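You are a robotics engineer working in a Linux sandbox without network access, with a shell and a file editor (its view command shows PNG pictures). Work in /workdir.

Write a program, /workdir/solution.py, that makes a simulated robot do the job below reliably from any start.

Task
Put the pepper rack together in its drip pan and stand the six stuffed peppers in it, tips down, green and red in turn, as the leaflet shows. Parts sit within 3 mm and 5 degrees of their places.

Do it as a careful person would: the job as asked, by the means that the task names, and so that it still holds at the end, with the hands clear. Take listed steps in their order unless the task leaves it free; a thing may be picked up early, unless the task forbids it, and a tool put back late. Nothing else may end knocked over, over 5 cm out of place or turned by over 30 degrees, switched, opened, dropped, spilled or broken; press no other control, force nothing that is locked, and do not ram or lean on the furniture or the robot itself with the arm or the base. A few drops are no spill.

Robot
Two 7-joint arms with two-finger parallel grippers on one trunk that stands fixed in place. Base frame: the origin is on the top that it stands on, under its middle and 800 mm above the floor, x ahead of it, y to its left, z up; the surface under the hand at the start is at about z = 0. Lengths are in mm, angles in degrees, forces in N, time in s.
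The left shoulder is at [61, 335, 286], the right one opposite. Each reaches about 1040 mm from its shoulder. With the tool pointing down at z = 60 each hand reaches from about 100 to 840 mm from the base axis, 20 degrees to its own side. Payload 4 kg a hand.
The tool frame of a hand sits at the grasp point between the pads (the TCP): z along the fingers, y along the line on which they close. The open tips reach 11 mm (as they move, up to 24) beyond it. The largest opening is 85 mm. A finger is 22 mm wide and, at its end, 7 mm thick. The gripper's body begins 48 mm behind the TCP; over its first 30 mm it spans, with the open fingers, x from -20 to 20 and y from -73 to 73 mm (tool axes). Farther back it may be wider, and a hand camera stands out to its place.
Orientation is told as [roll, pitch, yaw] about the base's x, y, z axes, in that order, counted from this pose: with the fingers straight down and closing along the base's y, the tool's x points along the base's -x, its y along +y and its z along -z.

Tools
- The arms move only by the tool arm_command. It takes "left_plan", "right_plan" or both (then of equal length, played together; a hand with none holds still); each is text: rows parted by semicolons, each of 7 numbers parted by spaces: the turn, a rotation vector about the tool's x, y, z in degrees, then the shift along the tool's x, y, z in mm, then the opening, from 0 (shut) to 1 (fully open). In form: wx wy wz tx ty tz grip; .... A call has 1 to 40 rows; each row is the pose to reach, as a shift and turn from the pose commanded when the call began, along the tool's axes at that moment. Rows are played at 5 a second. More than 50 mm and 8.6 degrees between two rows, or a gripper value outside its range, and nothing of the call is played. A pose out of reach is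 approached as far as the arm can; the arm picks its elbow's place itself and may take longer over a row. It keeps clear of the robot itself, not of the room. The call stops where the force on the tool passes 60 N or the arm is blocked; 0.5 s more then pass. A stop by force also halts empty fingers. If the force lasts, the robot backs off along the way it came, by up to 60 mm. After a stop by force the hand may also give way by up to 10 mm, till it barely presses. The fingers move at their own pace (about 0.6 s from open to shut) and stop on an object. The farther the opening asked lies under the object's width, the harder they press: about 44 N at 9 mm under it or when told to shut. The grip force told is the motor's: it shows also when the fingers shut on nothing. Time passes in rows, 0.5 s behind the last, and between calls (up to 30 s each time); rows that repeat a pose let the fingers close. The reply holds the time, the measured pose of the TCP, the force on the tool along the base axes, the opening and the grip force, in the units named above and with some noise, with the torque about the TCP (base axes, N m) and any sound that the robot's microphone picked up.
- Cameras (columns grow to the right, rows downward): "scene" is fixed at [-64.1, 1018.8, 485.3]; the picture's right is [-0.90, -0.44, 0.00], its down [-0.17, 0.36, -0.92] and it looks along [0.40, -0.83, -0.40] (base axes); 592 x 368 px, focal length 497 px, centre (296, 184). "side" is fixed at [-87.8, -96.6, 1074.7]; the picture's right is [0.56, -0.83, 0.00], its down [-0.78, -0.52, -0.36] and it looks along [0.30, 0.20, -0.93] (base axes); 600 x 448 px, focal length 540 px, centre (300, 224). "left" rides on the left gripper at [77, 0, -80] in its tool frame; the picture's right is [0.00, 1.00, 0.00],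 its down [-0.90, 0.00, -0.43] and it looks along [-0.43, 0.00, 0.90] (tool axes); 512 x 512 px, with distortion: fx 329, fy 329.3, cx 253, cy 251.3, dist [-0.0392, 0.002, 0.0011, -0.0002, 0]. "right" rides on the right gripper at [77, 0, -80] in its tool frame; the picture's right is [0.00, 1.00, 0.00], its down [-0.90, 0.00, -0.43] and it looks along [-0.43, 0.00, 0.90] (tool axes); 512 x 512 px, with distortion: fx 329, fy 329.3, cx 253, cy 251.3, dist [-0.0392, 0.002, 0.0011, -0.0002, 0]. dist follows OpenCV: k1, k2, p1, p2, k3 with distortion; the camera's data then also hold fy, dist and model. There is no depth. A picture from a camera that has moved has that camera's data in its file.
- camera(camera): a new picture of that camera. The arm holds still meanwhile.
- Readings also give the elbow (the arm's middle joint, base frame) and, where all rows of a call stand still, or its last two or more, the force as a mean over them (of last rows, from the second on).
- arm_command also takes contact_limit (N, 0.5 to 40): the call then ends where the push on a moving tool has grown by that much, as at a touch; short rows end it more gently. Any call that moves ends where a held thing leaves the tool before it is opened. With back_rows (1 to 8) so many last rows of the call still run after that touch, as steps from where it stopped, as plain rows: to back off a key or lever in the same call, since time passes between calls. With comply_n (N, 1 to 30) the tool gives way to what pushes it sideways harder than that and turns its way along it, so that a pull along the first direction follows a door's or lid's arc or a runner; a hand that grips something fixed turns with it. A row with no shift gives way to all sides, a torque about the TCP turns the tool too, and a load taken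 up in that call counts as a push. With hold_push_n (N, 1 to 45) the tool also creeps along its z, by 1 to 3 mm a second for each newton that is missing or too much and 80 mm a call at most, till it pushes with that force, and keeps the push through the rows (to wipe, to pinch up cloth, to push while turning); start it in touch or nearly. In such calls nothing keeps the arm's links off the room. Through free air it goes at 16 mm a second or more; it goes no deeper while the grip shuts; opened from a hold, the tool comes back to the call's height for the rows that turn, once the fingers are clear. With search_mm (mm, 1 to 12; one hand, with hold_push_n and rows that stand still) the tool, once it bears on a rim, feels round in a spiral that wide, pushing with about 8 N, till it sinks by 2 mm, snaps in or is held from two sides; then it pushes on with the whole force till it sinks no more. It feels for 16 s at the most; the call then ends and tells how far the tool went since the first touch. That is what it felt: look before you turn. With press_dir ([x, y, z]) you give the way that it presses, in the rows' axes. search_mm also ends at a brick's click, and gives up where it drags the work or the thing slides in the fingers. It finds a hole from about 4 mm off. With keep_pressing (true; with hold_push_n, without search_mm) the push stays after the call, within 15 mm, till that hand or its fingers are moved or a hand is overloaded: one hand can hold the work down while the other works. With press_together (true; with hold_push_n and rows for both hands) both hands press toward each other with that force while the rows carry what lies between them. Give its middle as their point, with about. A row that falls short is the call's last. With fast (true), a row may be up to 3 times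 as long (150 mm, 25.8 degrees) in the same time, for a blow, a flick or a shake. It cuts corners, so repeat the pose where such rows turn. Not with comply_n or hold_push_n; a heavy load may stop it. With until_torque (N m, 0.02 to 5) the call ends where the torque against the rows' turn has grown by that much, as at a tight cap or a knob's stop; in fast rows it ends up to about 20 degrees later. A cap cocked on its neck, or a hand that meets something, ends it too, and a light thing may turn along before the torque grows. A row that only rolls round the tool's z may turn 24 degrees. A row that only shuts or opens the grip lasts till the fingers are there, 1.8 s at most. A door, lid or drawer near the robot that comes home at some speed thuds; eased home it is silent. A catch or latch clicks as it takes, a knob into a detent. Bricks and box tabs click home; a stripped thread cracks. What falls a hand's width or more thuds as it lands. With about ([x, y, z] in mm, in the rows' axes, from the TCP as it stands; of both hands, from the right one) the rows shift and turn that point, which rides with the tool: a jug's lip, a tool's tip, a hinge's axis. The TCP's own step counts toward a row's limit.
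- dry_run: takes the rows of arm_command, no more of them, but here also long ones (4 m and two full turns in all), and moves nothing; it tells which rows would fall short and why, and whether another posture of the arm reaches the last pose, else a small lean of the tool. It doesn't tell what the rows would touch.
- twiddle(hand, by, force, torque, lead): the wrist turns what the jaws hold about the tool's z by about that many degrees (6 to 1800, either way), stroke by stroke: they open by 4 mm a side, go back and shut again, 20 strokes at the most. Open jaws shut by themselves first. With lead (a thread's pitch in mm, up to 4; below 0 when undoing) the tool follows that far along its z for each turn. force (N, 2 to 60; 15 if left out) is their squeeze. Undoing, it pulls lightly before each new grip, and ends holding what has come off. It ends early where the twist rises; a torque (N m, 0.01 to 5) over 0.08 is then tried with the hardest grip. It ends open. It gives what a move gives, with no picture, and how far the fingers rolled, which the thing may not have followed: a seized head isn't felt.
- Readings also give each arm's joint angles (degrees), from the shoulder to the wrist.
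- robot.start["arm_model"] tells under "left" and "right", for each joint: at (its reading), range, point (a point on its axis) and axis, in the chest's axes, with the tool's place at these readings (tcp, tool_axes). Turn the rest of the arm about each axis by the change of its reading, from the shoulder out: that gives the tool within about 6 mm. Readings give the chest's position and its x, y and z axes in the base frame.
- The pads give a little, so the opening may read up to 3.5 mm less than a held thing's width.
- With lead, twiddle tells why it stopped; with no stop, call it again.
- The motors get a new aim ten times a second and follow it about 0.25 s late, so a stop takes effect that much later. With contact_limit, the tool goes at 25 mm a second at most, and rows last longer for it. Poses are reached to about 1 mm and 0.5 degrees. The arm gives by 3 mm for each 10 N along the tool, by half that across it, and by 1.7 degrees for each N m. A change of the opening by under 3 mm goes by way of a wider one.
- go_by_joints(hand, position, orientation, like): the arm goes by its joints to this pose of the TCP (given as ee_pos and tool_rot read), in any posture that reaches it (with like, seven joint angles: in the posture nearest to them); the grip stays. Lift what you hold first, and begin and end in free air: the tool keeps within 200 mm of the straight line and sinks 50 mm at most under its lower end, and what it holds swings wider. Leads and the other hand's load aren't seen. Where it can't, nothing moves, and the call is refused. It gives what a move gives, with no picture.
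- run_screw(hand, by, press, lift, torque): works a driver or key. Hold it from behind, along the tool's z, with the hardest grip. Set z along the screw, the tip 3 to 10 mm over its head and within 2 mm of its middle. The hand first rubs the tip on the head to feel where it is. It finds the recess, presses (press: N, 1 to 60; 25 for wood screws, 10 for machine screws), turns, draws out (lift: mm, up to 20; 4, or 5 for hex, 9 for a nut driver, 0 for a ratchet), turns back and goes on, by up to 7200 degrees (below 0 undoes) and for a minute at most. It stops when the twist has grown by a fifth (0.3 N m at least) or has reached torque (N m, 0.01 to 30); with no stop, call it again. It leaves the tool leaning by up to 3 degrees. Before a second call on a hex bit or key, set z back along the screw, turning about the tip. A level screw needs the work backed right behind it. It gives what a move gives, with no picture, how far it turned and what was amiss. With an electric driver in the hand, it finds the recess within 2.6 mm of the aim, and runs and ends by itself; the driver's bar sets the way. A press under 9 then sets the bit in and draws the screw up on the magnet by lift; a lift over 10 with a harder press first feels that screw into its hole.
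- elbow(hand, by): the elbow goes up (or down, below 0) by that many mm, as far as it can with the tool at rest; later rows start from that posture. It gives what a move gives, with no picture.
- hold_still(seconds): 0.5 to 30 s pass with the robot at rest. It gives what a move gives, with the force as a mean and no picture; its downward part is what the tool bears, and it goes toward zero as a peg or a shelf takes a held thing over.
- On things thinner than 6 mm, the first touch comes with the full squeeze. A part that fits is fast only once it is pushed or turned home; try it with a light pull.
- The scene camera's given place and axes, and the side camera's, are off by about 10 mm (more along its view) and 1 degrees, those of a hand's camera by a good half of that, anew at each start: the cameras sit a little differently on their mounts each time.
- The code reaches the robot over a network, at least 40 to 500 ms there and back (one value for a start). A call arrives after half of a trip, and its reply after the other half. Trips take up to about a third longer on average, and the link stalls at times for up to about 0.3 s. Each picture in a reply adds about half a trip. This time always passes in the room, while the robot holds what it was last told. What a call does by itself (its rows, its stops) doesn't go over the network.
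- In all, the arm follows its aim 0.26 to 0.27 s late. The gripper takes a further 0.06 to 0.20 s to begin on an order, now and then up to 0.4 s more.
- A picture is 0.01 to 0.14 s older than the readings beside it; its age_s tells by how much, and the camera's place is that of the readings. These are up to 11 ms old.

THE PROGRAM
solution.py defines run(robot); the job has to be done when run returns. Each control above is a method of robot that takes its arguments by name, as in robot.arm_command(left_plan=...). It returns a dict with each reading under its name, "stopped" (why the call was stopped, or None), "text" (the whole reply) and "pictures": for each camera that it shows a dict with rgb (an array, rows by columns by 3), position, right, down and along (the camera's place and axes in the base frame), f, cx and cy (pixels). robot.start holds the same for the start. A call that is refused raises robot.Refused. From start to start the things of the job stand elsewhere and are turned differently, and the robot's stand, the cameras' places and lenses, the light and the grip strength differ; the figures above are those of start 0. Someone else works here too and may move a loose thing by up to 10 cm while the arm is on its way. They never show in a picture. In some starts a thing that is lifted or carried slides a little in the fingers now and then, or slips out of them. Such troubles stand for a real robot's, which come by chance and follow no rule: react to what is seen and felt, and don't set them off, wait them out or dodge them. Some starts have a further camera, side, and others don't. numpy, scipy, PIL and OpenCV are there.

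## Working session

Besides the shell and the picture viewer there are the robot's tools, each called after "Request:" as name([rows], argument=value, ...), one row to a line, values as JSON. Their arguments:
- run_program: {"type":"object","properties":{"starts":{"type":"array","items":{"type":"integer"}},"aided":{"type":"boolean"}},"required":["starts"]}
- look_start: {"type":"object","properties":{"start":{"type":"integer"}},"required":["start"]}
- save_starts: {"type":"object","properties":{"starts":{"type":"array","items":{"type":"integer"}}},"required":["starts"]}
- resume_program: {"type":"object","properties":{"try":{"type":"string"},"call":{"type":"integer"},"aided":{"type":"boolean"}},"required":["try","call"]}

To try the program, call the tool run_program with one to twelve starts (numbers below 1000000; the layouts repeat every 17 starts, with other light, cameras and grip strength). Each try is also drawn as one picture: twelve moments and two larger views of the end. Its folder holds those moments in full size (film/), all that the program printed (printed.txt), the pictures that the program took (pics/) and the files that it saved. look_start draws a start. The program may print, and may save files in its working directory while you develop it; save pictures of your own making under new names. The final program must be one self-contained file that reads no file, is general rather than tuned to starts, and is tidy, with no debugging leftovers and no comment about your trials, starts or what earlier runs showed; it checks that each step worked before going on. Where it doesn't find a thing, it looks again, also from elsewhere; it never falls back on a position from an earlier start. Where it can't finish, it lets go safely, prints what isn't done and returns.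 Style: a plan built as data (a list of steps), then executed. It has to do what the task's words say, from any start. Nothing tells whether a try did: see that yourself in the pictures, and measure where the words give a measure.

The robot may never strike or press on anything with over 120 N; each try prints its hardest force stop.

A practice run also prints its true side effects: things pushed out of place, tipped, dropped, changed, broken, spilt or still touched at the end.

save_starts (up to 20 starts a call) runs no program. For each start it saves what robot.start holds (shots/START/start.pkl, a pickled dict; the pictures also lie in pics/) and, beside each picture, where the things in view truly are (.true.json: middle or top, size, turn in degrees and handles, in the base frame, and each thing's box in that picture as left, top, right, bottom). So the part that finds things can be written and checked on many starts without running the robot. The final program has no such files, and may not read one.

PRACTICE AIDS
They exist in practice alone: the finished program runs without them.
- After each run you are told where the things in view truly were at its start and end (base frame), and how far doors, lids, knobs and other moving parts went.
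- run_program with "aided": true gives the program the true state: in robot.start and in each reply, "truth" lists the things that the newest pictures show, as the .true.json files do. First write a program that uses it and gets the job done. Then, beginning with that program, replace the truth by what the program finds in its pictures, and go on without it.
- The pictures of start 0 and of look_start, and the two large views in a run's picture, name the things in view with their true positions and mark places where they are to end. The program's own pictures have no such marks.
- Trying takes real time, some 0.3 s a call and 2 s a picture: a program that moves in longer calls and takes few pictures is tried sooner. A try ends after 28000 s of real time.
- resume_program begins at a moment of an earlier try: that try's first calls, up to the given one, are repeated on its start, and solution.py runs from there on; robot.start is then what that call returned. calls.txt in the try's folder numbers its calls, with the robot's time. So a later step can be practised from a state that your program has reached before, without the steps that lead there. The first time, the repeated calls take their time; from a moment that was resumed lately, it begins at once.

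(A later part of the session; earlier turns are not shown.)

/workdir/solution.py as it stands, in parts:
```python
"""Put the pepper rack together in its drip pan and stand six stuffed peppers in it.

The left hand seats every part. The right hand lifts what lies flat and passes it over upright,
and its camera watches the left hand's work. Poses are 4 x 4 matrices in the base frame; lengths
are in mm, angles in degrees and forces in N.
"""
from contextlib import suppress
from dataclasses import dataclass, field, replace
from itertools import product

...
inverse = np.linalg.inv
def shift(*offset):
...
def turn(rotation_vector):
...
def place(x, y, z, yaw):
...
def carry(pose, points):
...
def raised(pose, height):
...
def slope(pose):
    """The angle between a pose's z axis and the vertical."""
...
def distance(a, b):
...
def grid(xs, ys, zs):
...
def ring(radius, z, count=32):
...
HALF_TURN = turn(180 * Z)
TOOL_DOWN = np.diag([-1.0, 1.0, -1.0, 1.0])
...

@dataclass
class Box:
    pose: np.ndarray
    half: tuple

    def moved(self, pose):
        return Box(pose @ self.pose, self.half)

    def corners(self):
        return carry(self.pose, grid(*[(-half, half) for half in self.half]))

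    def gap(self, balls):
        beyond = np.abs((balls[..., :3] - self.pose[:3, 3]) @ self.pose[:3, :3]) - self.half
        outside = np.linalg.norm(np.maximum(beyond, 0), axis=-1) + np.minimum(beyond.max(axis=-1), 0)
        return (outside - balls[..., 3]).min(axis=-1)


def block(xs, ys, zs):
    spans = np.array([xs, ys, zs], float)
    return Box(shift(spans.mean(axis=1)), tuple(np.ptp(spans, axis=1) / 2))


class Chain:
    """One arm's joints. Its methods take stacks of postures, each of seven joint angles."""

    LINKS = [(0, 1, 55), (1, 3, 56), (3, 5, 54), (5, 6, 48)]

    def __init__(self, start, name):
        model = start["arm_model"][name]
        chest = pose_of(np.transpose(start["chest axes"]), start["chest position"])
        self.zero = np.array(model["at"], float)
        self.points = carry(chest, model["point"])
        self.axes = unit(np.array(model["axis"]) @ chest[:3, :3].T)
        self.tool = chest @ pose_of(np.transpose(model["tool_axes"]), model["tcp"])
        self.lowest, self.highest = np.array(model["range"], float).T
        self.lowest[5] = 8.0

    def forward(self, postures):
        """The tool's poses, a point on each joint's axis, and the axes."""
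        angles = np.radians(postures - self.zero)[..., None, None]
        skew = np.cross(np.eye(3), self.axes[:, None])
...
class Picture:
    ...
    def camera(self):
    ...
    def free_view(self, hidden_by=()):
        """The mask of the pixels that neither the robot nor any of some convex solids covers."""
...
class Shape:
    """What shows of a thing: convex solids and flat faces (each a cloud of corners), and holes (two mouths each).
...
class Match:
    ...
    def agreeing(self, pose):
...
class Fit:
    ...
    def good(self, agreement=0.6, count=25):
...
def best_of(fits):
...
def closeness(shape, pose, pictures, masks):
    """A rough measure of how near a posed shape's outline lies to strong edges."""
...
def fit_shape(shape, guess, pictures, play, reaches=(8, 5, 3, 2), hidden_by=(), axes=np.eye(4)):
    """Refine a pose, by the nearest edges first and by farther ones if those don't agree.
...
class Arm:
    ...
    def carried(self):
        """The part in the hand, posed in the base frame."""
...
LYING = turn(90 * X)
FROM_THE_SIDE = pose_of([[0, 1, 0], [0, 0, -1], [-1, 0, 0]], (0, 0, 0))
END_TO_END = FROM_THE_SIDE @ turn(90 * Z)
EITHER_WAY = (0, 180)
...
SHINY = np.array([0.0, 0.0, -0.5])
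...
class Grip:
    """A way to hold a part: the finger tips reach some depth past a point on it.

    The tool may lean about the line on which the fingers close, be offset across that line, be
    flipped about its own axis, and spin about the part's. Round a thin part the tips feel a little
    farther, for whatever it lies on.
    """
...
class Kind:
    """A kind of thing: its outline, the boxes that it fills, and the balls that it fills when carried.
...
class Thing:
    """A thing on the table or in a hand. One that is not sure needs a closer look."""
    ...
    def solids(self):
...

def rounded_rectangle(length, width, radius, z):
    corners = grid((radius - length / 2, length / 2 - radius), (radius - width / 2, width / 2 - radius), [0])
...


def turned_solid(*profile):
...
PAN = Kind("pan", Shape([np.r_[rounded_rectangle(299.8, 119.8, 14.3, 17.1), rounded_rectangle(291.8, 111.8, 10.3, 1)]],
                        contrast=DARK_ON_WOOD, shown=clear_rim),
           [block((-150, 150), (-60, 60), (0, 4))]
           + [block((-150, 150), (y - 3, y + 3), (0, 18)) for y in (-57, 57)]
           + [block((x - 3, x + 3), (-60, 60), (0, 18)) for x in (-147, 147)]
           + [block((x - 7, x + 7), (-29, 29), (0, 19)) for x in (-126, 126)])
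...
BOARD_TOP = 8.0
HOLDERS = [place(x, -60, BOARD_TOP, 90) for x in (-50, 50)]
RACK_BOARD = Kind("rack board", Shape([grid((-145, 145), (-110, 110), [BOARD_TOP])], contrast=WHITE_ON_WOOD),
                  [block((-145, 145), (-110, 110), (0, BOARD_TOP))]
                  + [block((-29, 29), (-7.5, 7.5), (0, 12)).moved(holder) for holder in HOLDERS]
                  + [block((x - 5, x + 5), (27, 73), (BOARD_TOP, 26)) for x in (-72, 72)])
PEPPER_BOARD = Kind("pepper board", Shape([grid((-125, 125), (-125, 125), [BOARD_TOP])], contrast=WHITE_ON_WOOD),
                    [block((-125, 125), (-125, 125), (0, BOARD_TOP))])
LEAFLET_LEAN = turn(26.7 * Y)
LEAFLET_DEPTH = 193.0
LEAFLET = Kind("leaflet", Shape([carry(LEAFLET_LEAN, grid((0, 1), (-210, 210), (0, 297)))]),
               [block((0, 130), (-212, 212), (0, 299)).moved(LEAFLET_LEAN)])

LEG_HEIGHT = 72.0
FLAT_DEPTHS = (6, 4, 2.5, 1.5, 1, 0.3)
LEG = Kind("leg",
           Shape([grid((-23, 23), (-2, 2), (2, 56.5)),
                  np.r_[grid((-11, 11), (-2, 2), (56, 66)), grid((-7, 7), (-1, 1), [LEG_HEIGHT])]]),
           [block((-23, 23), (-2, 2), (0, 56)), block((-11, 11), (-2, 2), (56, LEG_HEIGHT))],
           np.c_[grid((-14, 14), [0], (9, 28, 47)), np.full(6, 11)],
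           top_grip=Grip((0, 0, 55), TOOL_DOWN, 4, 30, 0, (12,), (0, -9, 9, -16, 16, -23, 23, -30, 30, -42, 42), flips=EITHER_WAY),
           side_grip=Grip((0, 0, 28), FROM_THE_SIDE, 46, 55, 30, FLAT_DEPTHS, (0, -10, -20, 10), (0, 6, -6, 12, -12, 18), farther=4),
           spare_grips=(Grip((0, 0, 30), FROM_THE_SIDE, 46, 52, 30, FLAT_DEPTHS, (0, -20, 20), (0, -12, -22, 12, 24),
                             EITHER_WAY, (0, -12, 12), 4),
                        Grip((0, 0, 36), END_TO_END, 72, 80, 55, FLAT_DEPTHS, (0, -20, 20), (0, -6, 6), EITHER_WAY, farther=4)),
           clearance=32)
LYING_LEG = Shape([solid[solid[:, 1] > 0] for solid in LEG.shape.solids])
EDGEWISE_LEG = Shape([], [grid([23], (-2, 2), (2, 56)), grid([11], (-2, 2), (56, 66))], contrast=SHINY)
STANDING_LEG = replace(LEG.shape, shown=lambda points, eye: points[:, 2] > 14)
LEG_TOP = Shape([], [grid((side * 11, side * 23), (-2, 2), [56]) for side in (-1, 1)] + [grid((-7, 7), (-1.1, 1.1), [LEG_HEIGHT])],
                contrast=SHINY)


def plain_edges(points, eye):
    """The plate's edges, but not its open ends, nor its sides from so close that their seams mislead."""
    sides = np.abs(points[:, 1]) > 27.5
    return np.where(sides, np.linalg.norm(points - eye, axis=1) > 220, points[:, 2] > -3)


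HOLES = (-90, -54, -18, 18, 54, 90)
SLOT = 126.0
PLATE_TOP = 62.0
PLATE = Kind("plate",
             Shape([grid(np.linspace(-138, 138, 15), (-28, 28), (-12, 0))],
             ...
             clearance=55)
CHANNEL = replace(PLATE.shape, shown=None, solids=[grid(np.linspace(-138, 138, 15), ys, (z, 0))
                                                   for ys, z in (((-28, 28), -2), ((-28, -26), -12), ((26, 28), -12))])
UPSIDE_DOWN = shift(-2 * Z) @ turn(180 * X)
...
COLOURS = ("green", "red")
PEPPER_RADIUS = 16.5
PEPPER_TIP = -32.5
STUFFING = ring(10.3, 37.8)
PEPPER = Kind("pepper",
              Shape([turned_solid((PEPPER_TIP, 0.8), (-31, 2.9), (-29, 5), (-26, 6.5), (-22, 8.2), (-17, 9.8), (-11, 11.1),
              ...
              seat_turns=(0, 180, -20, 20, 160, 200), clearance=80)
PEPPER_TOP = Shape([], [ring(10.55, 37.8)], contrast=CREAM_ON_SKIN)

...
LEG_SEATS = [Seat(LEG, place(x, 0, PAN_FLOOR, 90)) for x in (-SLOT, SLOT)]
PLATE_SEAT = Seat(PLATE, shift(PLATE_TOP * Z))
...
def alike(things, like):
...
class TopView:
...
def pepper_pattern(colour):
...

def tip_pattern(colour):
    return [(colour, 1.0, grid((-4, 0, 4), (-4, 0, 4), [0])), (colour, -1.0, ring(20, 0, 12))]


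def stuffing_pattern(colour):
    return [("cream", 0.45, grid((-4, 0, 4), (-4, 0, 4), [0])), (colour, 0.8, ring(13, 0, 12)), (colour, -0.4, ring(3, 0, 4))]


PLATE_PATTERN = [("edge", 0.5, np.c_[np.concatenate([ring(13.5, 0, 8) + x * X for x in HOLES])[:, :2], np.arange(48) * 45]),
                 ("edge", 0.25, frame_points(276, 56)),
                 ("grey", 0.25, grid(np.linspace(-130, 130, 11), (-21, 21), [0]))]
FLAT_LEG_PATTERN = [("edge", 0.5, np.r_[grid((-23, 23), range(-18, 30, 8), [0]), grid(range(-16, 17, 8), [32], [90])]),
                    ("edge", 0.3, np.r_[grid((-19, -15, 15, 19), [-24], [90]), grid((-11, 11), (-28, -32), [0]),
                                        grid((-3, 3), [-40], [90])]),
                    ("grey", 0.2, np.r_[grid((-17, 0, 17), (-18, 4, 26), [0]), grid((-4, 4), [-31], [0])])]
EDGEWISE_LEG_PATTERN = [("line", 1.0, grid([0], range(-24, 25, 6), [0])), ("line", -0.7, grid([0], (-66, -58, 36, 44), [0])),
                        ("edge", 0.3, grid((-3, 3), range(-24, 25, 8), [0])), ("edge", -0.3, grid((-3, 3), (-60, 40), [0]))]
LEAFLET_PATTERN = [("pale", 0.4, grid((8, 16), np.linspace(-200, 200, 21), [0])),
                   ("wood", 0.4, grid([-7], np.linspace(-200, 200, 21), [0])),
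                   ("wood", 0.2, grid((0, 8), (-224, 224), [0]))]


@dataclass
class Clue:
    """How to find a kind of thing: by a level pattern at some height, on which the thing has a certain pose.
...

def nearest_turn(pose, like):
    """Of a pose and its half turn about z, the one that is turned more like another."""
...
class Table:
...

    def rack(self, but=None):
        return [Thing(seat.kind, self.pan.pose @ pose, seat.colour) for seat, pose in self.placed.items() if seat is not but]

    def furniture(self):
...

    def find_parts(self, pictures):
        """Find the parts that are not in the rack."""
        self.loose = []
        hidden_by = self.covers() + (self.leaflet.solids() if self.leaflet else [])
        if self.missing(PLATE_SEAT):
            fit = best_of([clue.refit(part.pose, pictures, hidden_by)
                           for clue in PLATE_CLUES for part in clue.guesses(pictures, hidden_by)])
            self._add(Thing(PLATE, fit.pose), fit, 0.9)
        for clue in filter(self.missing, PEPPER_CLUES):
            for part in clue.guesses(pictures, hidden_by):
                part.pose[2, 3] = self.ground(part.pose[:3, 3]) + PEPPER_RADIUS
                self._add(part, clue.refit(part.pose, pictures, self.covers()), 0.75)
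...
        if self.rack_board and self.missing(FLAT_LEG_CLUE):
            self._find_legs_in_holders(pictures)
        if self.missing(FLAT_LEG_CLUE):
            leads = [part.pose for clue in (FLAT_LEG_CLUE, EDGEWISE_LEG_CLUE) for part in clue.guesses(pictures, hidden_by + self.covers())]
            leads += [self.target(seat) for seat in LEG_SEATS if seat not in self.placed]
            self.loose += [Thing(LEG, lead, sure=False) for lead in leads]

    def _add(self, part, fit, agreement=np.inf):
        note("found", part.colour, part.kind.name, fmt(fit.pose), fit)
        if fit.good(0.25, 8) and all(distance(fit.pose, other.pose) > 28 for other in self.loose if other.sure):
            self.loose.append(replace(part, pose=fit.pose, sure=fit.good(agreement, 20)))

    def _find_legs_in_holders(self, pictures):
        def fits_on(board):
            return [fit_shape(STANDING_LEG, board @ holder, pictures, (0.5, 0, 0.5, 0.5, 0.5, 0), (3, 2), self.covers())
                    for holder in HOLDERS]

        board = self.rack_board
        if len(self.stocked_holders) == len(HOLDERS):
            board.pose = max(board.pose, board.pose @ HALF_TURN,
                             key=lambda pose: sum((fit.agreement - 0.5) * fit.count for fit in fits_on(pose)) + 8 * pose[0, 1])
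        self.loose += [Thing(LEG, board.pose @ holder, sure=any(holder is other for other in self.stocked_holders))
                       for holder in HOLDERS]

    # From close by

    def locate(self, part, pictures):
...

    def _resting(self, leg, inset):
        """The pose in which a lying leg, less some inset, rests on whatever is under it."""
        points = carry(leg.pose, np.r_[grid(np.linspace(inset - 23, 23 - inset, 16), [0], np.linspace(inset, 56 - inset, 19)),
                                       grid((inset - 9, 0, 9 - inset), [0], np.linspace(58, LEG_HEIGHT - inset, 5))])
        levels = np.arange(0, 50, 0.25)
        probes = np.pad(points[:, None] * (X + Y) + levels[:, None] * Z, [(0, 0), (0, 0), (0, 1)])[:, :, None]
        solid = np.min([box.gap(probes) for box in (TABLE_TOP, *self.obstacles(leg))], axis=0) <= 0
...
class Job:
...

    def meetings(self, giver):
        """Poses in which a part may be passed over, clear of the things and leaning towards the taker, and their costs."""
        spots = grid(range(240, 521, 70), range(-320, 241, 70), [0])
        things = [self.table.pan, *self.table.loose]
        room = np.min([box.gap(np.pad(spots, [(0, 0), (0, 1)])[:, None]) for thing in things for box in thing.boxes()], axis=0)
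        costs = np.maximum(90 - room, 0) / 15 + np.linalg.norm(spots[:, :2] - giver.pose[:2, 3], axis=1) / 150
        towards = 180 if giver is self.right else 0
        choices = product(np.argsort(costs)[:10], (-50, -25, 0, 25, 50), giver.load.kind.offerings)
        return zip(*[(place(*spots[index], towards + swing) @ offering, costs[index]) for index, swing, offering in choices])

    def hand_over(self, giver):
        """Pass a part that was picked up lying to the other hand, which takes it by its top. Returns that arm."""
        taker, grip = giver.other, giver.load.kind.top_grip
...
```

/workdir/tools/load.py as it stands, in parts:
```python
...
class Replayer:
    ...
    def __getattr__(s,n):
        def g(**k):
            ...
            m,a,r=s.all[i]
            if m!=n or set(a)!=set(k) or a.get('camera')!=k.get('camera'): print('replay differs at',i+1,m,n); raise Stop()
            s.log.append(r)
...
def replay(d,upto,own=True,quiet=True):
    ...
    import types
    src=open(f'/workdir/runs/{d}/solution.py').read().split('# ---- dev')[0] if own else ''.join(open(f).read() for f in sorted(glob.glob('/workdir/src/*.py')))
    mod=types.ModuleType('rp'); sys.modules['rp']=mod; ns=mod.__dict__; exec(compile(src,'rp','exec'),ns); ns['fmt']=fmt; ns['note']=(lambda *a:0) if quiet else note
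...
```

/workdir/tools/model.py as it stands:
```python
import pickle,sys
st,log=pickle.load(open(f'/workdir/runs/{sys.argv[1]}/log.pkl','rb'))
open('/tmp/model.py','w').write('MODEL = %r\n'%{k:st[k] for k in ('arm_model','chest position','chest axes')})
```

Request:
resume_program(try="028_start75", call=357, aided=true)

```text
start 75: the program ran to its end; ended at 831 s after 46 calls; force stops 0; side effects: none; picture: runs/029_start75/film.png
truly, at the start (base frame, mm): drip pan middle [371.0, 71.0, 10.0], turned -5.0 degrees; rack leg middle [233.0, 453.0, 44.0], turned -85.0 degrees; rack leg middle [242.0, 354.0, 44.0], turned -85.0 degrees; holed rack plate middle [214.0, 202.0, 6.0], turned 175.0 degrees; green stuffed pepper middle [230.0, -208.0, 24.0], turned -73.0 degrees; red stuffed pepper middle [251.0, -280.0, 24.0], turned -73.0 degrees; green stuffed pepper middle [361.0, -247.0, 24.0], turned -73.0 degrees; red stuffed pepper middle [273.0, -352.0, 24.0], turned -73.0 degrees; green stuffed pepper middle [383.0, -319.0, 24.0], turned -73.0 degrees; red stuffed pepper middle [340.0, -175.0, 24.0], turned -73.0 degrees; pepper board middle [311.0, -265.0, 6.0], turned -73.0 degrees; leaflet middle [553.0, 436.0, 133.0], turned -90.0 degrees; rack board middle [298.0, 409.0, 13.0], turned -85.0 degrees
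truly, at the end (base frame, mm): drip pan middle [371.0, 71.0, 10.0], turned -5.0 degrees; rack leg middle [245.0, 82.0, 40.0], turned 175.0 degrees; rack leg middle [496.0, 60.0, 40.0], turned -5.0 degrees; holed rack plate middle [371.0, 71.0, 56.0], turned 175.0 degrees; green stuffed pepper middle [316.0, 75.0, 66.0], turned -35.0 degrees; red stuffed pepper middle [423.0, 66.0, 66.0], turned -173.0 degrees; green stuffed pepper middle [388.0, 69.0, 66.0], turned -154.0 degrees; red stuffed pepper middle [352.0, 71.0, 66.0], turned 71.0 degrees; green stuffed pepper middle [460.0, 63.0, 66.0], turned 167.0 degrees; red stuffed pepper middle [281.0, 78.0, 66.0], turned -141.0 degrees; leaflet middle [553.0, 436.0, 133.0], turned -90.0 degrees; rack board middle [297.0, 409.0, 13.0], turned -85.0 degrees; pepper board middle [311.0, -263.0, 6.0], turned -73.0 degrees
```

```bash
cd /workdir; cat > tools/build.py <<'E'
"""build.py [dev tail files...]: concatenate src into solution.py; without tails, strip the notes (production)."""
import sys,glob,re
s='\n\n\n'.join(open(f).read().strip('\n') for f in sorted(glob.glob('/workdir/src/*.py')))+'\n'
if len(sys.argv)==1: s=re.sub(r'^ +note\(.*\n','',s,flags=re.M)
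for f in sys.argv[1:]: s+='\n\n'+open(f).read()
open('/workdir/solution.py','w').write(s)
compile(s,'solution.py','exec'); print(len(s.splitlines()),'lines')
E
cat > tools/lint.py <<'E'
import re,ast,collections
s=open('/workdir/solution.py').read()
for i,l in enumerate(s.splitlines(),1):
    if len(l)>120: print(i,len(l),l.strip()[:200])
t=ast.parse(s); use=collections.Counter(); defs=set()
for n in ast.walk(t):
    if isinstance(n,ast.Name): (use.update([n.id]) if isinstance(n.ctx,ast.Load) else defs.add(n.id))
    elif isinstance(n,ast.Attribute): (use.update([n.attr]) if isinstance(n.ctx,ast.Load) else defs.add(n.attr))
    elif isinstance(n,(ast.FunctionDef,ast.ClassDef)): defs.add(n.name)
    elif isinstance(n,ast.alias): defs.add(n.asname or n.name)
print('unused',[d for d in defs if not use[d]])
for f in ast.walk(t):
    if isinstance(f,ast.FunctionDef):
        st={n.id for n in ast.walk(f) if isinstance(n,ast.Name) and isinstance(n.ctx,ast.Store)}|{a.arg for a in f.args.args}
        ld={n.id for n in ast.walk(f) if isinstance(n,ast.Name) and isinstance(n.ctx,ast.Load)}
        if st-ld-{'_','self'}: print(f.name,st-ld-{'_','self'})
print(re.findall(r'\b(?:note|fmt)\(',s))
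E
python3 tools/build.py; python3 tools/lint.py
```

```text
1905 lines
572 121 shifts = ((goal - self.aim)[:3, 3] + np.r_[size * figure, np.zeros((3, 3))]) * (X + Y) @ self.aim[:3, :3]
881 131 top_grip=Grip((0, 0, 55), TOOL_DOWN, 4, 30, 0, (12,), (0, -9, 9, -16, 16, -23, 23, -30, 30, -42, 42), flips=EITHER_WAY),
882 133 side_grip=Grip((0, 0, 28), FROM_THE_SIDE, 46, 55, 30, FLAT_DEPTHS, (0, -10, -20, 10), (0, 6, -6, 12, -12, 18), farther=4),
885 128 Grip((0, 0, 36), END_TO_END, 72, 80, 55, FLAT_DEPTHS, (0, -20, 20), (0, -6, 6), EITHER_WAY, farther=4)),
890 131 LEG_TOP = Shape([], [grid((side * 11, side * 23), (-2, 2), [56]) for side in (-1, 1)] + [grid((-7, 7), (-1.1, 1.1), [LEG_HEIGHT])],
910 135 top_grip=Grip((0, 0, -4), TOOL_DOWN, 56, 68, 34, (12, 9, 6, 4), (0, -12, 12, -22, 22), (0, -12, 12, -24, 24), EITHER_WAY),
914 122 Grip((0, 27, -12), np.eye(4), 2, 20, 0, (8.5,), (0, -12, 12), (0,), EITHER_WAY, EITHER_WAY, 3)),
926 123 Shape([turned_solid((PEPPER_TIP, 0.8), (-31, 2.9), (-29, 5), (-26, 6.5), (-22, 8.2), (-17, 9.8), (-11, 11.1),
1078 126 return [("cream", 0.45, grid((-4, 0, 4), (-4, 0, 4), [0])), (colour, 0.8, ring(13, 0, 12)), (colour, -0.4, ring(3, 0, 4))]
1081 124 PLATE_PATTERN = [("edge", 0.5, np.c_[np.concatenate([ring(13.5, 0, 8) + x * X for x in HOLES])[:, :2], np.arange(48) * 45]),
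1088 125 EDGEWISE_LEG_PATTERN = [("line", 1.0, grid([0], range(-24, 25, 6), [0])), ("line", -0.7, grid([0], (-66, -58, 36, 44), [0])),
1089 124 ("edge", 0.3, grid((-3, 3), range(-24, 25, 8), [0])), ("edge", -0.3, grid((-3, 3), (-60, 40), [0]))]
1119 130 return fit_shape(self.shape or self.kind.shape, pose, pictures, play or self.play, reaches, hidden_by, inverse(self.pose))
1139 121 RACK_BOARD_CLUE = Clue(RACK_BOARD, slab_pattern("pale", 290, 220), 8, range(0, 180, 3), 0.6, shift(-8 * Z), ON_THE_TABLE)
1140 124 PEPPER_BOARD_CLUE = Clue(PEPPER_BOARD, slab_pattern("pale", 250, 250), 8, range(0, 90, 3), 0.6, shift(-8 * Z), ON_THE_TABLE)
1142 126 FLAT_LEG_CLUE = Clue(LEG, FLAT_LEG_PATTERN, 10, range(0, 360, 5), 0.3, LYING @ shift(0, -2, -32), (0, 0, 4, 4, 4, 0), count=3,
1145 121 EDGEWISE_LEG_CLUE = Clue(LEG, EDGEWISE_LEG_PATTERN, 50, range(0, 360, 5), 0.5, LYING @ turn(90 * Z) @ shift(-23, 0, -28),
1149 130 stray_heights=(height - 7, height, height + 7), stray_tilts=tuple(product((0, -15, 15), (0, -6, 6, -13, 13))))
1152 126 PEPPER_CLUES = [Clue(PEPPER, pepper_pattern(colour), 22, range(0, 360, 10), 0.4, LYING @ shift(-11 * Z), (2, 0, 8, 4, 4, 0.7),
1168 127 return sorted(alike(PEPPER_CLUES + STANDING_PEPPER_CLUES, part), key=lambda clue: abs(slope(clue.pose) - slope(part.pose)))
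1222 121 shares = [match.agreeing(pan.pose) / match.count for thing, match in sightings if thing is pan and match.count > 120]
1274 125 return [Thing(seat.kind, self.pan.pose @ pose, seat.colour) for seat, pose in self.placed.items() if seat is not but]
1283 126 things = [self.pan, *self.boards(), *self.rack(), *(part for part in self.loose if part.sure or part.kind is not LEG)]
1351 123 self.loose += [replace(part, sure=False) for part in clue.guesses(pictures, hidden_by + solids_of(self.loose))]
1355 140 leads = [part.pose for clue in (FLAT_LEG_CLUE, EDGEWISE_LEG_CLUE) for part in clue.guesses(pictures, hidden_by + self.covers())]
1371 127 key=lambda pose: sum((fit.agreement - 0.5) * fit.count for fit in fits_on(pose)) + 8 * pose[0, 1])
1383 130 if part.kind is PLATE and any(corner[2] < self.ground(corner) - 5 for corner in PLATE.boxes[0].moved(fit.pose).corners()):
1392 126 points = carry(leg.pose, np.r_[grid(np.linspace(inset - 23, 23 - inset, 16), [0], np.linspace(inset, 56 - inset, 19)),
1448 122 self.loose = [part for part in self.loose if part.kind is not seat.kind or distance(part.pose, fit.pose) > 20]
1449 122 if there and colour == seat.colour and np.abs(error[:3, 3]).max() <= SEAT_TOLERANCE and slope(error) <= SEAT_TILT:
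1695 123 """Poses in which a part may be passed over, clear of the things and leaning towards the taker, and their costs."""
1698 127 room = np.min([box.gap(np.pad(spots, [(0, 0), (0, 1)])[:, None]) for thing in things for box in thing.boxes()], axis=0)
1702 125 return zip(*[(place(*spots[index], towards + swing) @ offering, costs[index]) for index, swing, offering in choices])
1742 121 tool = tools[best[self.reach(arm, [[raised(tools[index], HOVER), tools[index]] for index in best], costs[best])]]
1753 122 if alike([arm.load], seat) and arm.grip not in seat.kind.spare_grips and self.mishaps < MISHAPS_WITH_ONE_HOLD:
1761 121 """Pictures of a hand's work: its own, and one by the other hand from about some direction in the pan's frame."""
1782 124 upright, upturned = (fit_shape(CHANNEL, arm.carried().pose @ way_up, pictures[1:], (0, 0, 0, 0.3, 0.3, 0.3), (3, 2))
unused ['_', 'LEAFLET_DEPTH', '__init__', 'run']
[]
```

```bash
cd /workdir; cp -r src src_bak_0300; cat > /tmp/e.py <<'E'
exec(open('tools/ed.py').read())
block('"""Put the pepper rack together','from contextlib','''"""Put the pepper rack together in its drip pan and stand six stuffed peppers in it.

The steps are listed in PLAN, at the end. Things are found by fitting their outlines to pictures
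from the hand cameras. One hand lifts what lies flat and passes it over upright; the other seats
it, and then the rack is inspected. After any trouble the table is looked over afresh.

Poses are 4 x 4 matrices in the base frame; lengths are in mm, angles in degrees and forces in N.
"""
''')
sub('''                shifts = ((goal - self.aim)[:3, 3] + np.r_[size * figure, np.zeros((3, 3))]) * (X + Y) @ self.aim[:3, :3]
''','''                offsets = (goal - self.aim)[:3, 3] + np.r_[size * figure, np.zeros((3, 3))]
                shifts = (offsets * (X + Y)) @ self.aim[:3, :3]
''')
sub('LEAFLET_DEPTH = 193.0\n','')
block('LEG_HEIGHT = 72.0','def plain_edges','''LEG_HEIGHT = 72.0
FLAT_DEPTHS = (6, 4, 2.5, 1.5, 1, 0.3)
LEG_BY_TAB = Grip((0, 0, 55), TOOL_DOWN, width=4, opening=30, squeeze=0, depths=(12,),
                  leans=both_ways(9, 16, 23, 30, 42), flips=EITHER_WAY)
LEG_BY_EDGES = Grip((0, 0, 28), FROM_THE_SIDE, width=46, opening=55, squeeze=30, depths=FLAT_DEPTHS,
                    leans=(0, -10, -20, 10), offsets=(0, 6, -6, 12, -12, 18), farther=4)
LEG_BY_EDGES_ANYHOW = Grip((0, 0, 30), FROM_THE_SIDE, width=46, opening=52, squeeze=30, depths=FLAT_DEPTHS,
                           leans=both_ways(20), offsets=(0, -12, -22, 12, 24), flips=EITHER_WAY, spins=both_ways(12),
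                           farther=4)
LEG_BY_ENDS = Grip((0, 0, 36), END_TO_END, width=72, opening=80, squeeze=55, depths=FLAT_DEPTHS,
                   leans=both_ways(20), offsets=both_ways(6), flips=EITHER_WAY, farther=4)
LEG = Kind("leg",
           Shape([grid((-23, 23), (-2, 2), (2, 56.5)),
                  np.r_[grid((-11, 11), (-2, 2), (56, 66)), grid((-7, 7), (-1, 1), [LEG_HEIGHT])]]),
           [block((-23, 23), (-2, 2), (0, 56)), block((-11, 11), (-2, 2), (56, LEG_HEIGHT))],
           np.c_[grid((-14, 14), [0], (9, 28, 47)), np.full(6, 11)],
           top_grip=LEG_BY_TAB, side_grip=LEG_BY_EDGES, spare_grips=(LEG_BY_EDGES_ANYHOW, LEG_BY_ENDS), clearance=32)
LYING_LEG = Shape([solid[solid[:, 1] > 0] for solid in LEG.shape.solids])
EDGEWISE_LEG = Shape([], [grid([23], (-2, 2), (2, 56)), grid([11], (-2, 2), (56, 66))], contrast=SHINY)
STANDING_LEG = replace(LEG.shape, shown=lambda points, eye: points[:, 2] > 14)
LEG_TOP = Shape([], [grid((-11, -23), (-2, 2), [56]), grid((11, 23), (-2, 2), [56]),
                     grid((-7, 7), (-1.1, 1.1), [LEG_HEIGHT])], contrast=SHINY)


''')
sub('''def rounded_rectangle(''','''def both_ways(*amounts):
    return (0, *(sign * amount for amount in amounts for sign in (-1, 1)))


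def rounded_rectangle(''')
block('PLATE = Kind("plate",','CHANNEL = ','''PLATE_BY_SIDES = Grip((0, 0, -4), TOOL_DOWN, width=56, opening=68, squeeze=34, depths=(12, 9, 6, 4),
                      leans=both_ways(12, 22), offsets=both_ways(12, 24), flips=EITHER_WAY)
PLATE_FROM_BELOW = Grip((0, 0, -12), np.eye(4), width=56, opening=66, squeeze=34, depths=(10, 8),
                        leans=both_ways(12), offsets=(32, -32), flips=EITHER_WAY)
PLATE_BY_HOLES = Grip((0, 0, 0), TOOL_DOWN @ turn(90 * Z), width=9, opening=26, squeeze=0, depths=(7, 5),
                      flips=EITHER_WAY)
PLATE_BY_FLANGE = Grip((0, 27, -12), np.eye(4), width=2, opening=20, squeeze=0, depths=(8.5,),
                       leans=both_ways(12), flips=EITHER_WAY, spins=EITHER_WAY, farther=3)
PLATE = Kind("plate",
             Shape([grid(np.linspace(-138, 138, 15), (-28, 28), (-12, 0))],
                   holes=[[ring(13.5, z) + x * X for z in (0, -2)] for x in HOLES]
                   + [[grid((x - 2.75, x + 2.75), (-11.75, 11.75), [z]) for z in (0, -2)] for x in (-SLOT, SLOT)],
                   through=True, shown=plain_edges),
             [block((-138, 138), (-28, 28), (-12, 0))],
             np.c_[grid(np.linspace(-128, 128, 9), (-18, 18), [-4]), np.full(18, 13)],
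             top_grip=PLATE_BY_SIDES, side_grip=PLATE_FROM_BELOW, spare_grips=(PLATE_BY_HOLES, PLATE_BY_FLANGE),
             offerings=[shift(200 * Z) @ turn(90 * X) @ turn(spin * Z) for spin in EITHER_WAY], clearance=55)
''')
block('PEPPER = Kind("pepper",','PEPPER_TOP = ','''PEPPER_BY_TOP = Grip((0, 0, 33), TOOL_DOWN, width=29, opening=47, squeeze=23, depths=(8.5,), flips=EITHER_WAY)
PEPPER_BY_BAND = Grip((0, 0, 7), FROM_THE_SIDE, width=32.5, opening=55, squeeze=27, depths=(9.5, 6),
                      leans=(0, -10, -18, -26, -33, 10), spins=(*both_ways(18, 45, 90, 135), 180))
PEPPER_BY_BAND_ANYHOW = Grip((0, 0, 12), FROM_THE_SIDE, width=32.5, opening=44, squeeze=27, depths=(9, 6, 3),
                             leans=both_ways(25, 45), offsets=(0, 6, -6), flips=EITHER_WAY, spins=both_ways(20))
PEPPER_BY_ENDS = Grip((0, 0, 4), END_TO_END, width=73, opening=84, squeeze=67, depths=(10, 7),
                      flips=EITHER_WAY, spins=both_ways(20, 35, 50, 62))
PEPPER = Kind("pepper",
              Shape([turned_solid((PEPPER_TIP, 0.8), (-31, 2.9), (-29, 5), (-26, 6.5), (-22, 8.2), (-17, 9.8),
                                  (-11, 11.1), (1, 11.8)),
                     turned_solid((1, 16.2), (23, 16.2)),
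                     turned_solid((23, 14.2), (33, 14.2), (36.3, 13.6), (37.8, 11), (40.5, 3))],
                    holes=[[STUFFING, STUFFING]]),
              [block((-16.5, 16.5), (-16.5, 16.5), (0, 22.5)), block((-14, 14), (-14, 14), (22.5, 41)),
               block((-11, 11), (-11, 11), (PEPPER_TIP, 0))],
              np.array([(0, 0, -22, 11), (0, 0, 5, 18), (0, 0, 25, 18)], float),
              top_grip=PEPPER_BY_TOP, side_grip=PEPPER_BY_BAND, spare_grips=(PEPPER_BY_BAND_ANYHOW, PEPPER_BY_ENDS),
              seat_turns=(0, 180, -20, 20, 160, 200), clearance=80)
''')
sub('''    """A way to hold a part: the finger tips reach some depth past a point on it.

''','''    """A way to hold a part: the finger tips reach some depth past a point on it.

    The fingers come with some opening and are told to close to the squeeze, round the part's width.
''')
# search
block('def tip_pattern(colour):','LEAFLET_PATTERN = [','''def tip_pattern(colour):
    """A pepper that stands on its head."""
    return [(colour, 1.0, SPOT), (colour, -1.0, ring(20, 0, 12))]


def stuffing_pattern(colour):
    """A pepper that stands tip down."""
    return [("cream", 0.45, SPOT), (colour, 0.8, ring(13, 0, 12)), (colour, -0.4, ring(3, 0, 4))]


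SPOT = grid((-4, 0, 4), (-4, 0, 4), [0])
HOLE_RIMS = np.c_[np.concatenate([ring(13.5, 0, 8) + x * X for x in HOLES])[:, :2], np.arange(48) * 45]
PLATE_PATTERN = [("edge", 0.5, HOLE_RIMS),
                 ("edge", 0.25, frame_points(276, 56)),
                 ("grey", 0.25, grid(np.linspace(-130, 130, 11), (-21, 21), [0]))]
FLAT_LEG_PATTERN = [("edge", 0.5, np.r_[grid((-23, 23), range(-18, 30, 8), [0]), grid(range(-16, 17, 8), [32], [90])]),
                    ("edge", 0.3, np.r_[grid((-19, -15, 15, 19), [-24], [90]), grid((-11, 11), (-28, -32), [0]),
                                        grid((-3, 3), [-40], [90])]),
                    ("grey", 0.2, np.r_[grid((-17, 0, 17), (-18, 4, 26), [0]), grid((-4, 4), [-31], [0])])]
EDGEWISE_LEG_PATTERN = [("line", 1.0, grid([0], range(-24, 25, 6), [0])),
                        ("line", -0.7, grid([0], (-66, -58, 36, 44), [0])),
                        ("edge", 0.3, grid((-3, 3), range(-24, 25, 8), [0])),
                        ("edge", -0.3, grid((-3, 3), (-60, 40), [0]))]
''')
block('@dataclass\nclass Clue:','def nearest_turn','''@dataclass
class Clue:
    """How to find a kind of thing: by a level pattern at some height, on which the thing has a certain pose.

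    Up to a count of places with some least score are taken as guesses, which may be off by the play.
    A part that has strayed may have the pattern at other heights, and tilted about its x and y axes.
    """
    kind: Kind
    pattern: list
    height: float
    pose: np.ndarray
    yaws: range
    least: float = 0.6
    play: tuple = (0, 0, 3, 6, 6, 0)
    count: int = 1
    colour: str = ""
    shape: Shape = None
    stray_heights: tuple = ()
    stray_tilts: tuple = ((0,), (0,))

    def __post_init__(self):
        self.shape = self.shape or self.kind.shape

    def guesses(self, pictures, hidden_by=(), near=None):
        spots = TopView(pictures, self.height, hidden_by).search(self.pattern, self.yaws, self.least, self.count, near)
        return [Thing(self.kind, spot @ self.pose, self.colour) for spot in spots]

    def refit(self, pose, pictures, hidden_by=(), reaches=(8, 5, 3, 2), play=None):
        return fit_shape(self.shape, pose, pictures, play or self.play, reaches, hidden_by, inverse(self.pose))

    def locate(self, near, pictures, hidden_by):
        """The best fit, in any pose near some point, to close pictures from several sides."""
        poses = []
        for picture in pictures:
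            eye = picture.camera[:3, 3]
            for thing in self.guesses([picture], hidden_by, near)[:2]:
                spot = thing.pose @ inverse(self.pose)
                ray = (eye - spot[:3, 3]) / (eye[2] - self.height)
                poses += [shift((height - self.height) * ray) @ spot @ turn((*tilt, 0)) @ self.pose
                          for height, *tilt in product(self.stray_heights, *self.stray_tilts)]
        masks = [picture.free_view(hidden_by) for picture in pictures]
        poses.sort(key=lambda pose: -closeness(self.shape, pose, pictures, masks))
        play = (8, 8 * (self.kind is not PEPPER), 5, 5, 5, 5)
        return best_of([self.refit(pose, pictures, hidden_by, (10, 6, 4, 3, 2), play) for pose in poses[:12]])


PAN_CLUE = Clue(PAN, slab_pattern("dark", 296, 116), 12, shift(-12 * Z), range(0, 180, 3))
RACK_BOARD_CLUE = Clue(RACK_BOARD, slab_pattern("pale", 290, 220), BOARD_TOP, shift(-BOARD_TOP * Z), range(0, 180, 3))
PEPPER_BOARD_CLUE = replace(RACK_BOARD_CLUE, kind=PEPPER_BOARD, shape=None, pattern=slab_pattern("pale", 250, 250),
                            yaws=range(0, 90, 3))
LEAFLET_CLUE = Clue(LEAFLET, LEAFLET_PATTERN, 0, np.eye(4), range(-44, 45, 2), least=0.4)
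FLAT_LEG_CLUE = Clue(LEG, FLAT_LEG_PATTERN, 10, LYING @ shift(0, -2, -32), range(0, 360, 5),
                     least=0.3, play=(0, 0, 4, 4, 4, 0), count=3, shape=LYING_LEG,
                     stray_heights=(4, 8, 12, 18, 25, 32), stray_tilts=(both_ways(15), both_ways(15)))
EDGEWISE_LEG_CLUE = Clue(LEG, EDGEWISE_LEG_PATTERN, 50, LYING @ turn(90 * Z) @ shift(-23, 0, -28), range(0, 360, 5),
                         least=0.5, play=(2, 2, 4, 4, 4, 2), count=4, shape=EDGEWISE_LEG,
                         stray_heights=(46, 51, 56, 62), stray_tilts=(both_ways(15, 30), both_ways(20)))
PLATE_CLUES = [Clue(PLATE, PLATE_PATTERN, height, np.eye(4), range(0, 180, 2),
                    least=0.3, play=(2, 2, 2, 5, 5, 5), count=2,
                    stray_heights=(height - 7, height, height + 7), stray_tilts=(both_ways(15), both_ways(6, 13)))
               for height in (17, 35, 53, 71)]
UPTURNED_PLATE_CLUE = replace(PLATE_CLUES[0], height=6, pose=UPSIDE_DOWN, shape=CHANNEL, stray_heights=(2, 7, 12, 20))
LYING_PEPPER_CLUES = [Clue(PEPPER, pepper_pattern(colour), 22, LYING @ shift(-11 * Z), range(0, 360, 10),
                           least=0.4, play=(2, 0, 8, 4, 4, 0.7), count=3, colour=colour,
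                           stray_heights=(17, 21, 25, 33, 45, 60, 72, 80), stray_tilts=(both_ways(15, 35), (0,)))
                      for colour in COLOURS]
STANDING_PEPPER_CLUES = [Clue(PEPPER, pattern(colour), height, pose, range(1),
                              least=0.55, play=(1, 1, 0, 5, 5, 1), count=3, colour=colour,
                              stray_heights=(height, height + 7, height + PLATE_TOP))
                         for colour in COLOURS
                         for pattern, height, pose in ((tip_pattern, 55, turn(180 * X) @ shift(17 * Z)),
                                                       (stuffing_pattern, 70, shift(-38 * Z)))]


def clues_to(part):
    """The clues to a part, with the one first that suits it as it lies."""
    if part.kind is LEG:
        return [EDGEWISE_LEG_CLUE if abs(part.pose[2, 0]) > 0.6 else FLAT_LEG_CLUE]
    if part.kind is PLATE:
        return [UPTURNED_PLATE_CLUE] if slope(part.pose) > 90 else PLATE_CLUES
    clues = alike(LYING_PEPPER_CLUES + STANDING_PEPPER_CLUES, part)
    return sorted(clues, key=lambda clue: abs(slope(clue.pose) - slope(part.pose)))


''')
sub('''PEPPER_BOARD_CLUE = replace(RACK_BOARD_CLUE, kind=PEPPER_BOARD, shape=None, pattern=slab_pattern("pale", 250, 250),
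                            yaws=range(0, 90, 3))
''','''PEPPER_BOARD_CLUE = Clue(PEPPER_BOARD, slab_pattern("pale", 250, 250), 8, shift(-8 * Z), range(0, 90, 3))
''')
sub('BOARD_TOP, shift(-BOARD_TOP * Z), range(0, 180, 3))','8, shift(-8 * Z), range(0, 180, 3))')
sub('''    shares = [match.agreeing(pan.pose) / match.count for thing, match in sightings if thing is pan and match.count > 120]
    if min(shares) < 0.4:
''','''    matches = [match for thing, match in sightings if thing is pan and match.count > 120]
    if min((match.agreeing(pan.pose) / match.count for match in matches), default=0) < 0.4:
''')
# table
sub('''    def rack(self, but=None):
        return [Thing(seat.kind, self.pan.pose @ pose, seat.colour) for seat, pose in self.placed.items() if seat is not but]
''','''    def rack(self):
        return [Thing(seat.kind, self.pan.pose @ pose, seat.colour) for seat, pose in self.placed.items()]
''')
sub('''        things = [self.pan, *self.boards(), *self.rack(), *(part for part in self.loose if part.sure or part.kind is not LEG)]
''','''        likely = [part for part in self.loose if part.sure or part.kind is not LEG]
        things = [self.pan, *self.boards(), *self.rack(), *likely]
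''')
block('''    def find_parts(self, pictures):''','''    # From close by''','''    def find_parts(self, pictures):
        """Find the parts that are not in the rack."""
        self.loose = []
        hidden_by = self.covers() + (self.leaflet.solids() if self.leaflet else [])
        if self.missing(PLATE_SEAT):
            fit = best_of([clue.refit(part.pose, pictures, hidden_by)
                           for clue in PLATE_CLUES for part in clue.guesses(pictures, hidden_by)])
            self._add(Thing(PLATE, fit.pose), fit, 0.9)
        self._find_peppers(pictures, hidden_by)
        if self.rack_board and self.missing(LEG_SEATS[0]):
            self._find_legs_in_holders(pictures)
        if self.missing(LEG_SEATS[0]):
            leads = [part.pose for clue in (FLAT_LEG_CLUE, EDGEWISE_LEG_CLUE)
                     for part in clue.guesses(pictures, hidden_by + self.covers())]
            leads += [self.target(seat) for seat in LEG_SEATS if seat not in self.placed]
            self.loose += [Thing(LEG, lead, sure=False) for lead in leads]

    def _add(self, part, fit, sure_agreement):
        note("found", part.colour, part.kind.name, fmt(fit.pose), fit)
        if fit.good(0.25, 8) and all(distance(fit.pose, other.pose) > 28 for other in self.loose if other.sure):
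            self.loose.append(replace(part, pose=fit.pose, sure=fit.good(sure_agreement, 20)))

    def _find_peppers(self, pictures, hidden_by):
        for clue in filter(self.missing, LYING_PEPPER_CLUES):
            for part in clue.guesses(pictures, hidden_by):
                part.pose[2, 3] = self.ground(part.pose[:3, 3]) + PEPPER_RADIUS
                self._add(part, clue.refit(part.pose, pictures, self.covers()), 0.75)
        for clue in filter(self.missing, STANDING_PEPPER_CLUES):
            leads = clue.guesses(pictures, hidden_by + solids_of(self.loose))
            self.loose += [replace(part, sure=False) for part in leads]

    def _find_legs_in_holders(self, pictures):
        """While both legs are in their holders, they tell which way round the board lies."""
        def evidence(pose):
            fits = [fit_shape(STANDING_LEG, pose @ holder, pictures, (0.5, 0, 0.5, 0.5, 0.5, 0), (3, 2), self.covers())
                    for holder in HOLDERS]
            return sum((fit.agreement - 0.5) * fit.count for fit in fits) + 8 * pose[0, 1]

        board = self.rack_board
        if len(self.stocked_holders) == len(HOLDERS):
            board.pose = max(board.pose, board.pose @ HALF_TURN, key=evidence)
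        self.loose += [Thing(LEG, board.pose @ holder, sure=any(holder is other for other in self.stocked_holders))
                       for holder in HOLDERS]

''')
sub('''        if part.kind is PLATE and any(corner[2] < self.ground(corner) - 5 for corner in PLATE.boxes[0].moved(fit.pose).corners()):
''','''        if part.kind is PLATE and self._sinks_in(replace(part, pose=fit.pose)):
''')
sub('''    def _resting(self, leg, inset):
        """The pose in which a lying leg, less some inset, rests on whatever is under it."""
        points = carry(leg.pose, np.r_[grid(np.linspace(inset - 23, 23 - inset, 16), [0], np.linspace(inset, 56 - inset, 19)),
                                       grid((inset - 9, 0, 9 - inset), [0], np.linspace(58, LEG_HEIGHT - inset, 5))])
        levels = np.arange(0, 50, 0.25)
''','''    def _sinks_in(self, part):
        return any(corner[2] < self.ground(corner) - 5 for box in part.boxes() for corner in box.corners())

    def _resting(self, leg, inset):
        """The pose in which a lying leg, less some inset, rests on whatever is under it."""
        body = grid(np.linspace(inset - 23, 23 - inset, 16), [0], np.linspace(inset, 56 - inset, 19))
        tab = grid((inset - 9, 0, 9 - inset), [0], np.linspace(58, LEG_HEIGHT - inset, 5))
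        points, levels = carry(leg.pose, np.r_[body, tab]), np.arange(0, 50, 0.25)
''')
sub('''            self.loose = [part for part in self.loose if part.kind is not seat.kind or distance(part.pose, fit.pose) > 20]
        if there and colour == seat.colour and np.abs(error[:3, 3]).max() <= SEAT_TOLERANCE and slope(error) <= SEAT_TILT:
''','''            self.loose = [part for part in self.loose
                          if part.kind is not seat.kind or distance(part.pose, fit.pose) > 20]
        home = np.abs(error[:3, 3]).max() <= SEAT_TOLERANCE and slope(error) <= SEAT_TILT
        if there and home and colour == seat.colour:
''')
# job
block('''    def meetings(self, giver):''','''    def hand_over(''','''    def meetings(self, giver):
        """Poses for passing a part over, clear of the things and leaning towards the taker, and their costs."""
        spots = grid(range(240, 521, 70), range(-320, 241, 70), [0])
        boxes = [box for thing in (self.table.pan, *self.table.loose) for box in thing.boxes()]
        room = np.min([box.gap(np.pad(spots, [(0, 0), (0, 1)])[:, None]) for box in boxes], axis=0)
        costs = np.maximum(90 - room, 0) / 15 + np.linalg.norm(spots[:, :2] - giver.pose[:2, 3], axis=1) / 150
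        towards = 180 if giver is self.right else 0
        choices = list(product(np.argsort(costs)[:10], (-50, -25, 0, 25, 50), giver.load.kind.offerings))
        poses = [place(*spots[index], towards + swing) @ offering for index, swing, offering in choices]
        return poses, costs[[index for index, _, _ in choices]]

''')
sub('''        tool = tools[best[self.reach(arm, [[raised(tools[index], HOVER), tools[index]] for index in best], costs[best])]]
''','''        courses = [[raised(tools[index], HOVER), tools[index]] for index in best]
        tool = courses[self.reach(arm, courses, costs[best])][-1]
''')
sub('''            if alike([arm.load], seat) and arm.grip not in seat.kind.spare_grips and self.mishaps < MISHAPS_WITH_ONE_HOLD:
''','''            well_held = arm.grip not in seat.kind.spare_grips and self.mishaps < MISHAPS_WITH_ONE_HOLD
            if well_held and alike([arm.load], seat):
''')
sub('''"""Pictures of a hand's work: its own, and one by the other hand from about some direction in the pan's frame."""''',
    '''"""Pictures of a hand's work: its own, and the other hand's from about some direction in the pan's frame."""''')
sub('''        upright, upturned = (fit_shape(CHANNEL, arm.carried().pose @ way_up, pictures[1:], (0, 0, 0, 0.3, 0.3, 0.3), (3, 2))
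                             for way_up in (np.eye(4), UPSIDE_DOWN))
''','''        upright, upturned = (fit_shape(CHANNEL, pose, pictures[1:], (0, 0, 0, 0.3, 0.3, 0.3), (3, 2))
                             for pose in (arm.carried().pose, arm.carried().pose @ UPSIDE_DOWN))
''')
E
python3 /tmp/e.py; python3 tools/build.py; python3 tools/lint.py; grep -n "rack(" src/* | grep -v "rack()"
cat > tools/same.py <<'E'
"""same.py RUN upto: replay a logged run through solution.py and compare the arguments of the calls"""
import sys,pickle,types,time,numpy as np
st,log=pickle.load(open(f'/workdir/runs/{sys.argv[1]}/log.pkl','rb')); upto=int(sys.argv[2])
class Stop(BaseException): pass
class R:
    class Refused(Exception): pass
    start=st; i=0
    def __getattr__(s,n):
        def g(**k):
            if s.i>=min(upto,len(log)): raise Stop()
            m,a,r=log[s.i]; s.i+=1
            if m!=n or repr(a)!=repr(k): print('differs at',s.i,m,n,str(a)[:200],str(k)[:200]); raise Stop()
            if isinstance(r,str): raise s.Refused(r)
            return r
        return g
mod=types.ModuleType('s'); sys.modules['s']=mod; exec(compile(open('/workdir/solution.py').read(),'s','exec'),mod.__dict__)
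r=R(); t=time.time()
try: mod.run(r)
except Stop: pass
print('replayed',r.i,'of',len(log),'in %.0f s'%(time.time()-t))
E
python3 tools/same.py 028_start73 999 & python3 tools/same.py 027_start72 1; wait
```

```text
1949 lines
unused ['_', 'run', '__init__', '__post_init__']
[]
src/70_table.py:49:    def rack(self):
replayed 1 of 249 in 0 s
differs at 23 arm_command arm_command {'left_plan': '-0.000 0.000 -0.000 0.024 0.025 -12.000 0.000; -0.000 0.000 -0.000 0.048 0.050 -24.000 0.000; -0.000 0.000 -0.000 0.072 0.075 -36.000 0.000; -0.000 0.000 -0.000 0.096 0.100 -48.000 0.00 {'left_plan': '-0.000 -0.000 0.000 0.024 0.025 -12.000 0.000; -0.000 -0.000 0.000 0.048 0.050 -24.000 0.000; -0.000 -0.000 0.000 0.072 0.075 -36.000 0.000; -0.000 -0.000 0.000 0.096 0.100 -48.000 0.00
replayed 23 of 252 in 20 s
```

```bash
cd /workdir; python3 - <<'E'
s=open('tools/same.py').read()
s=s.replace("if m!=n or repr(a)!=repr(k):","if m!=n or not close(a,k):").replace("class R:","""import re
def close(a,b):
    x,y=([float(v) for v in re.findall(r'-?\\d+\\.?\\d*(?:e-?\\d+)?',repr(q))] for q in (a,b))
    return len(x)==len(y) and (not x or np.abs(np.subtract(x,y)).max()<0.05)
class R:""")
open('tools/same.py','w').write(s)
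E
python3 tools/same.py 028_start73 999 & python3 tools/same.py 019_start54 999; wait
```

```text
differs at 17 arm_command arm_command {'left_plan': '0.480 1.237 -3.362 5.400 35.265 5.973 0.999; 1.097 2.616 -6.893 14.904 69.489 12.863 0.999; 2.003 4.075 -10.668 29.005 101.955 20.361 0.999; 3.204 5.588 -14.689 47.240 132.132 28.376 0. {'left_plan': '0.484 1.238 -3.369 5.395 35.230 5.970 0.999; 1.104 2.617 -6.908 14.887 69.422 12.855 0.999; 2.013 4.076 -10.690 28.969 101.859 20.348 0.999; 3.217 5.589 -14.720 47.176 132.012 28.356 0.
replayed 17 of 248 in 22 s
replayed 252 of 252 in 64 s
```

```bash
cd /workdir; python3 tools/build.py tools/rec.py tools/dev.py
```

```text
2031 lines
```

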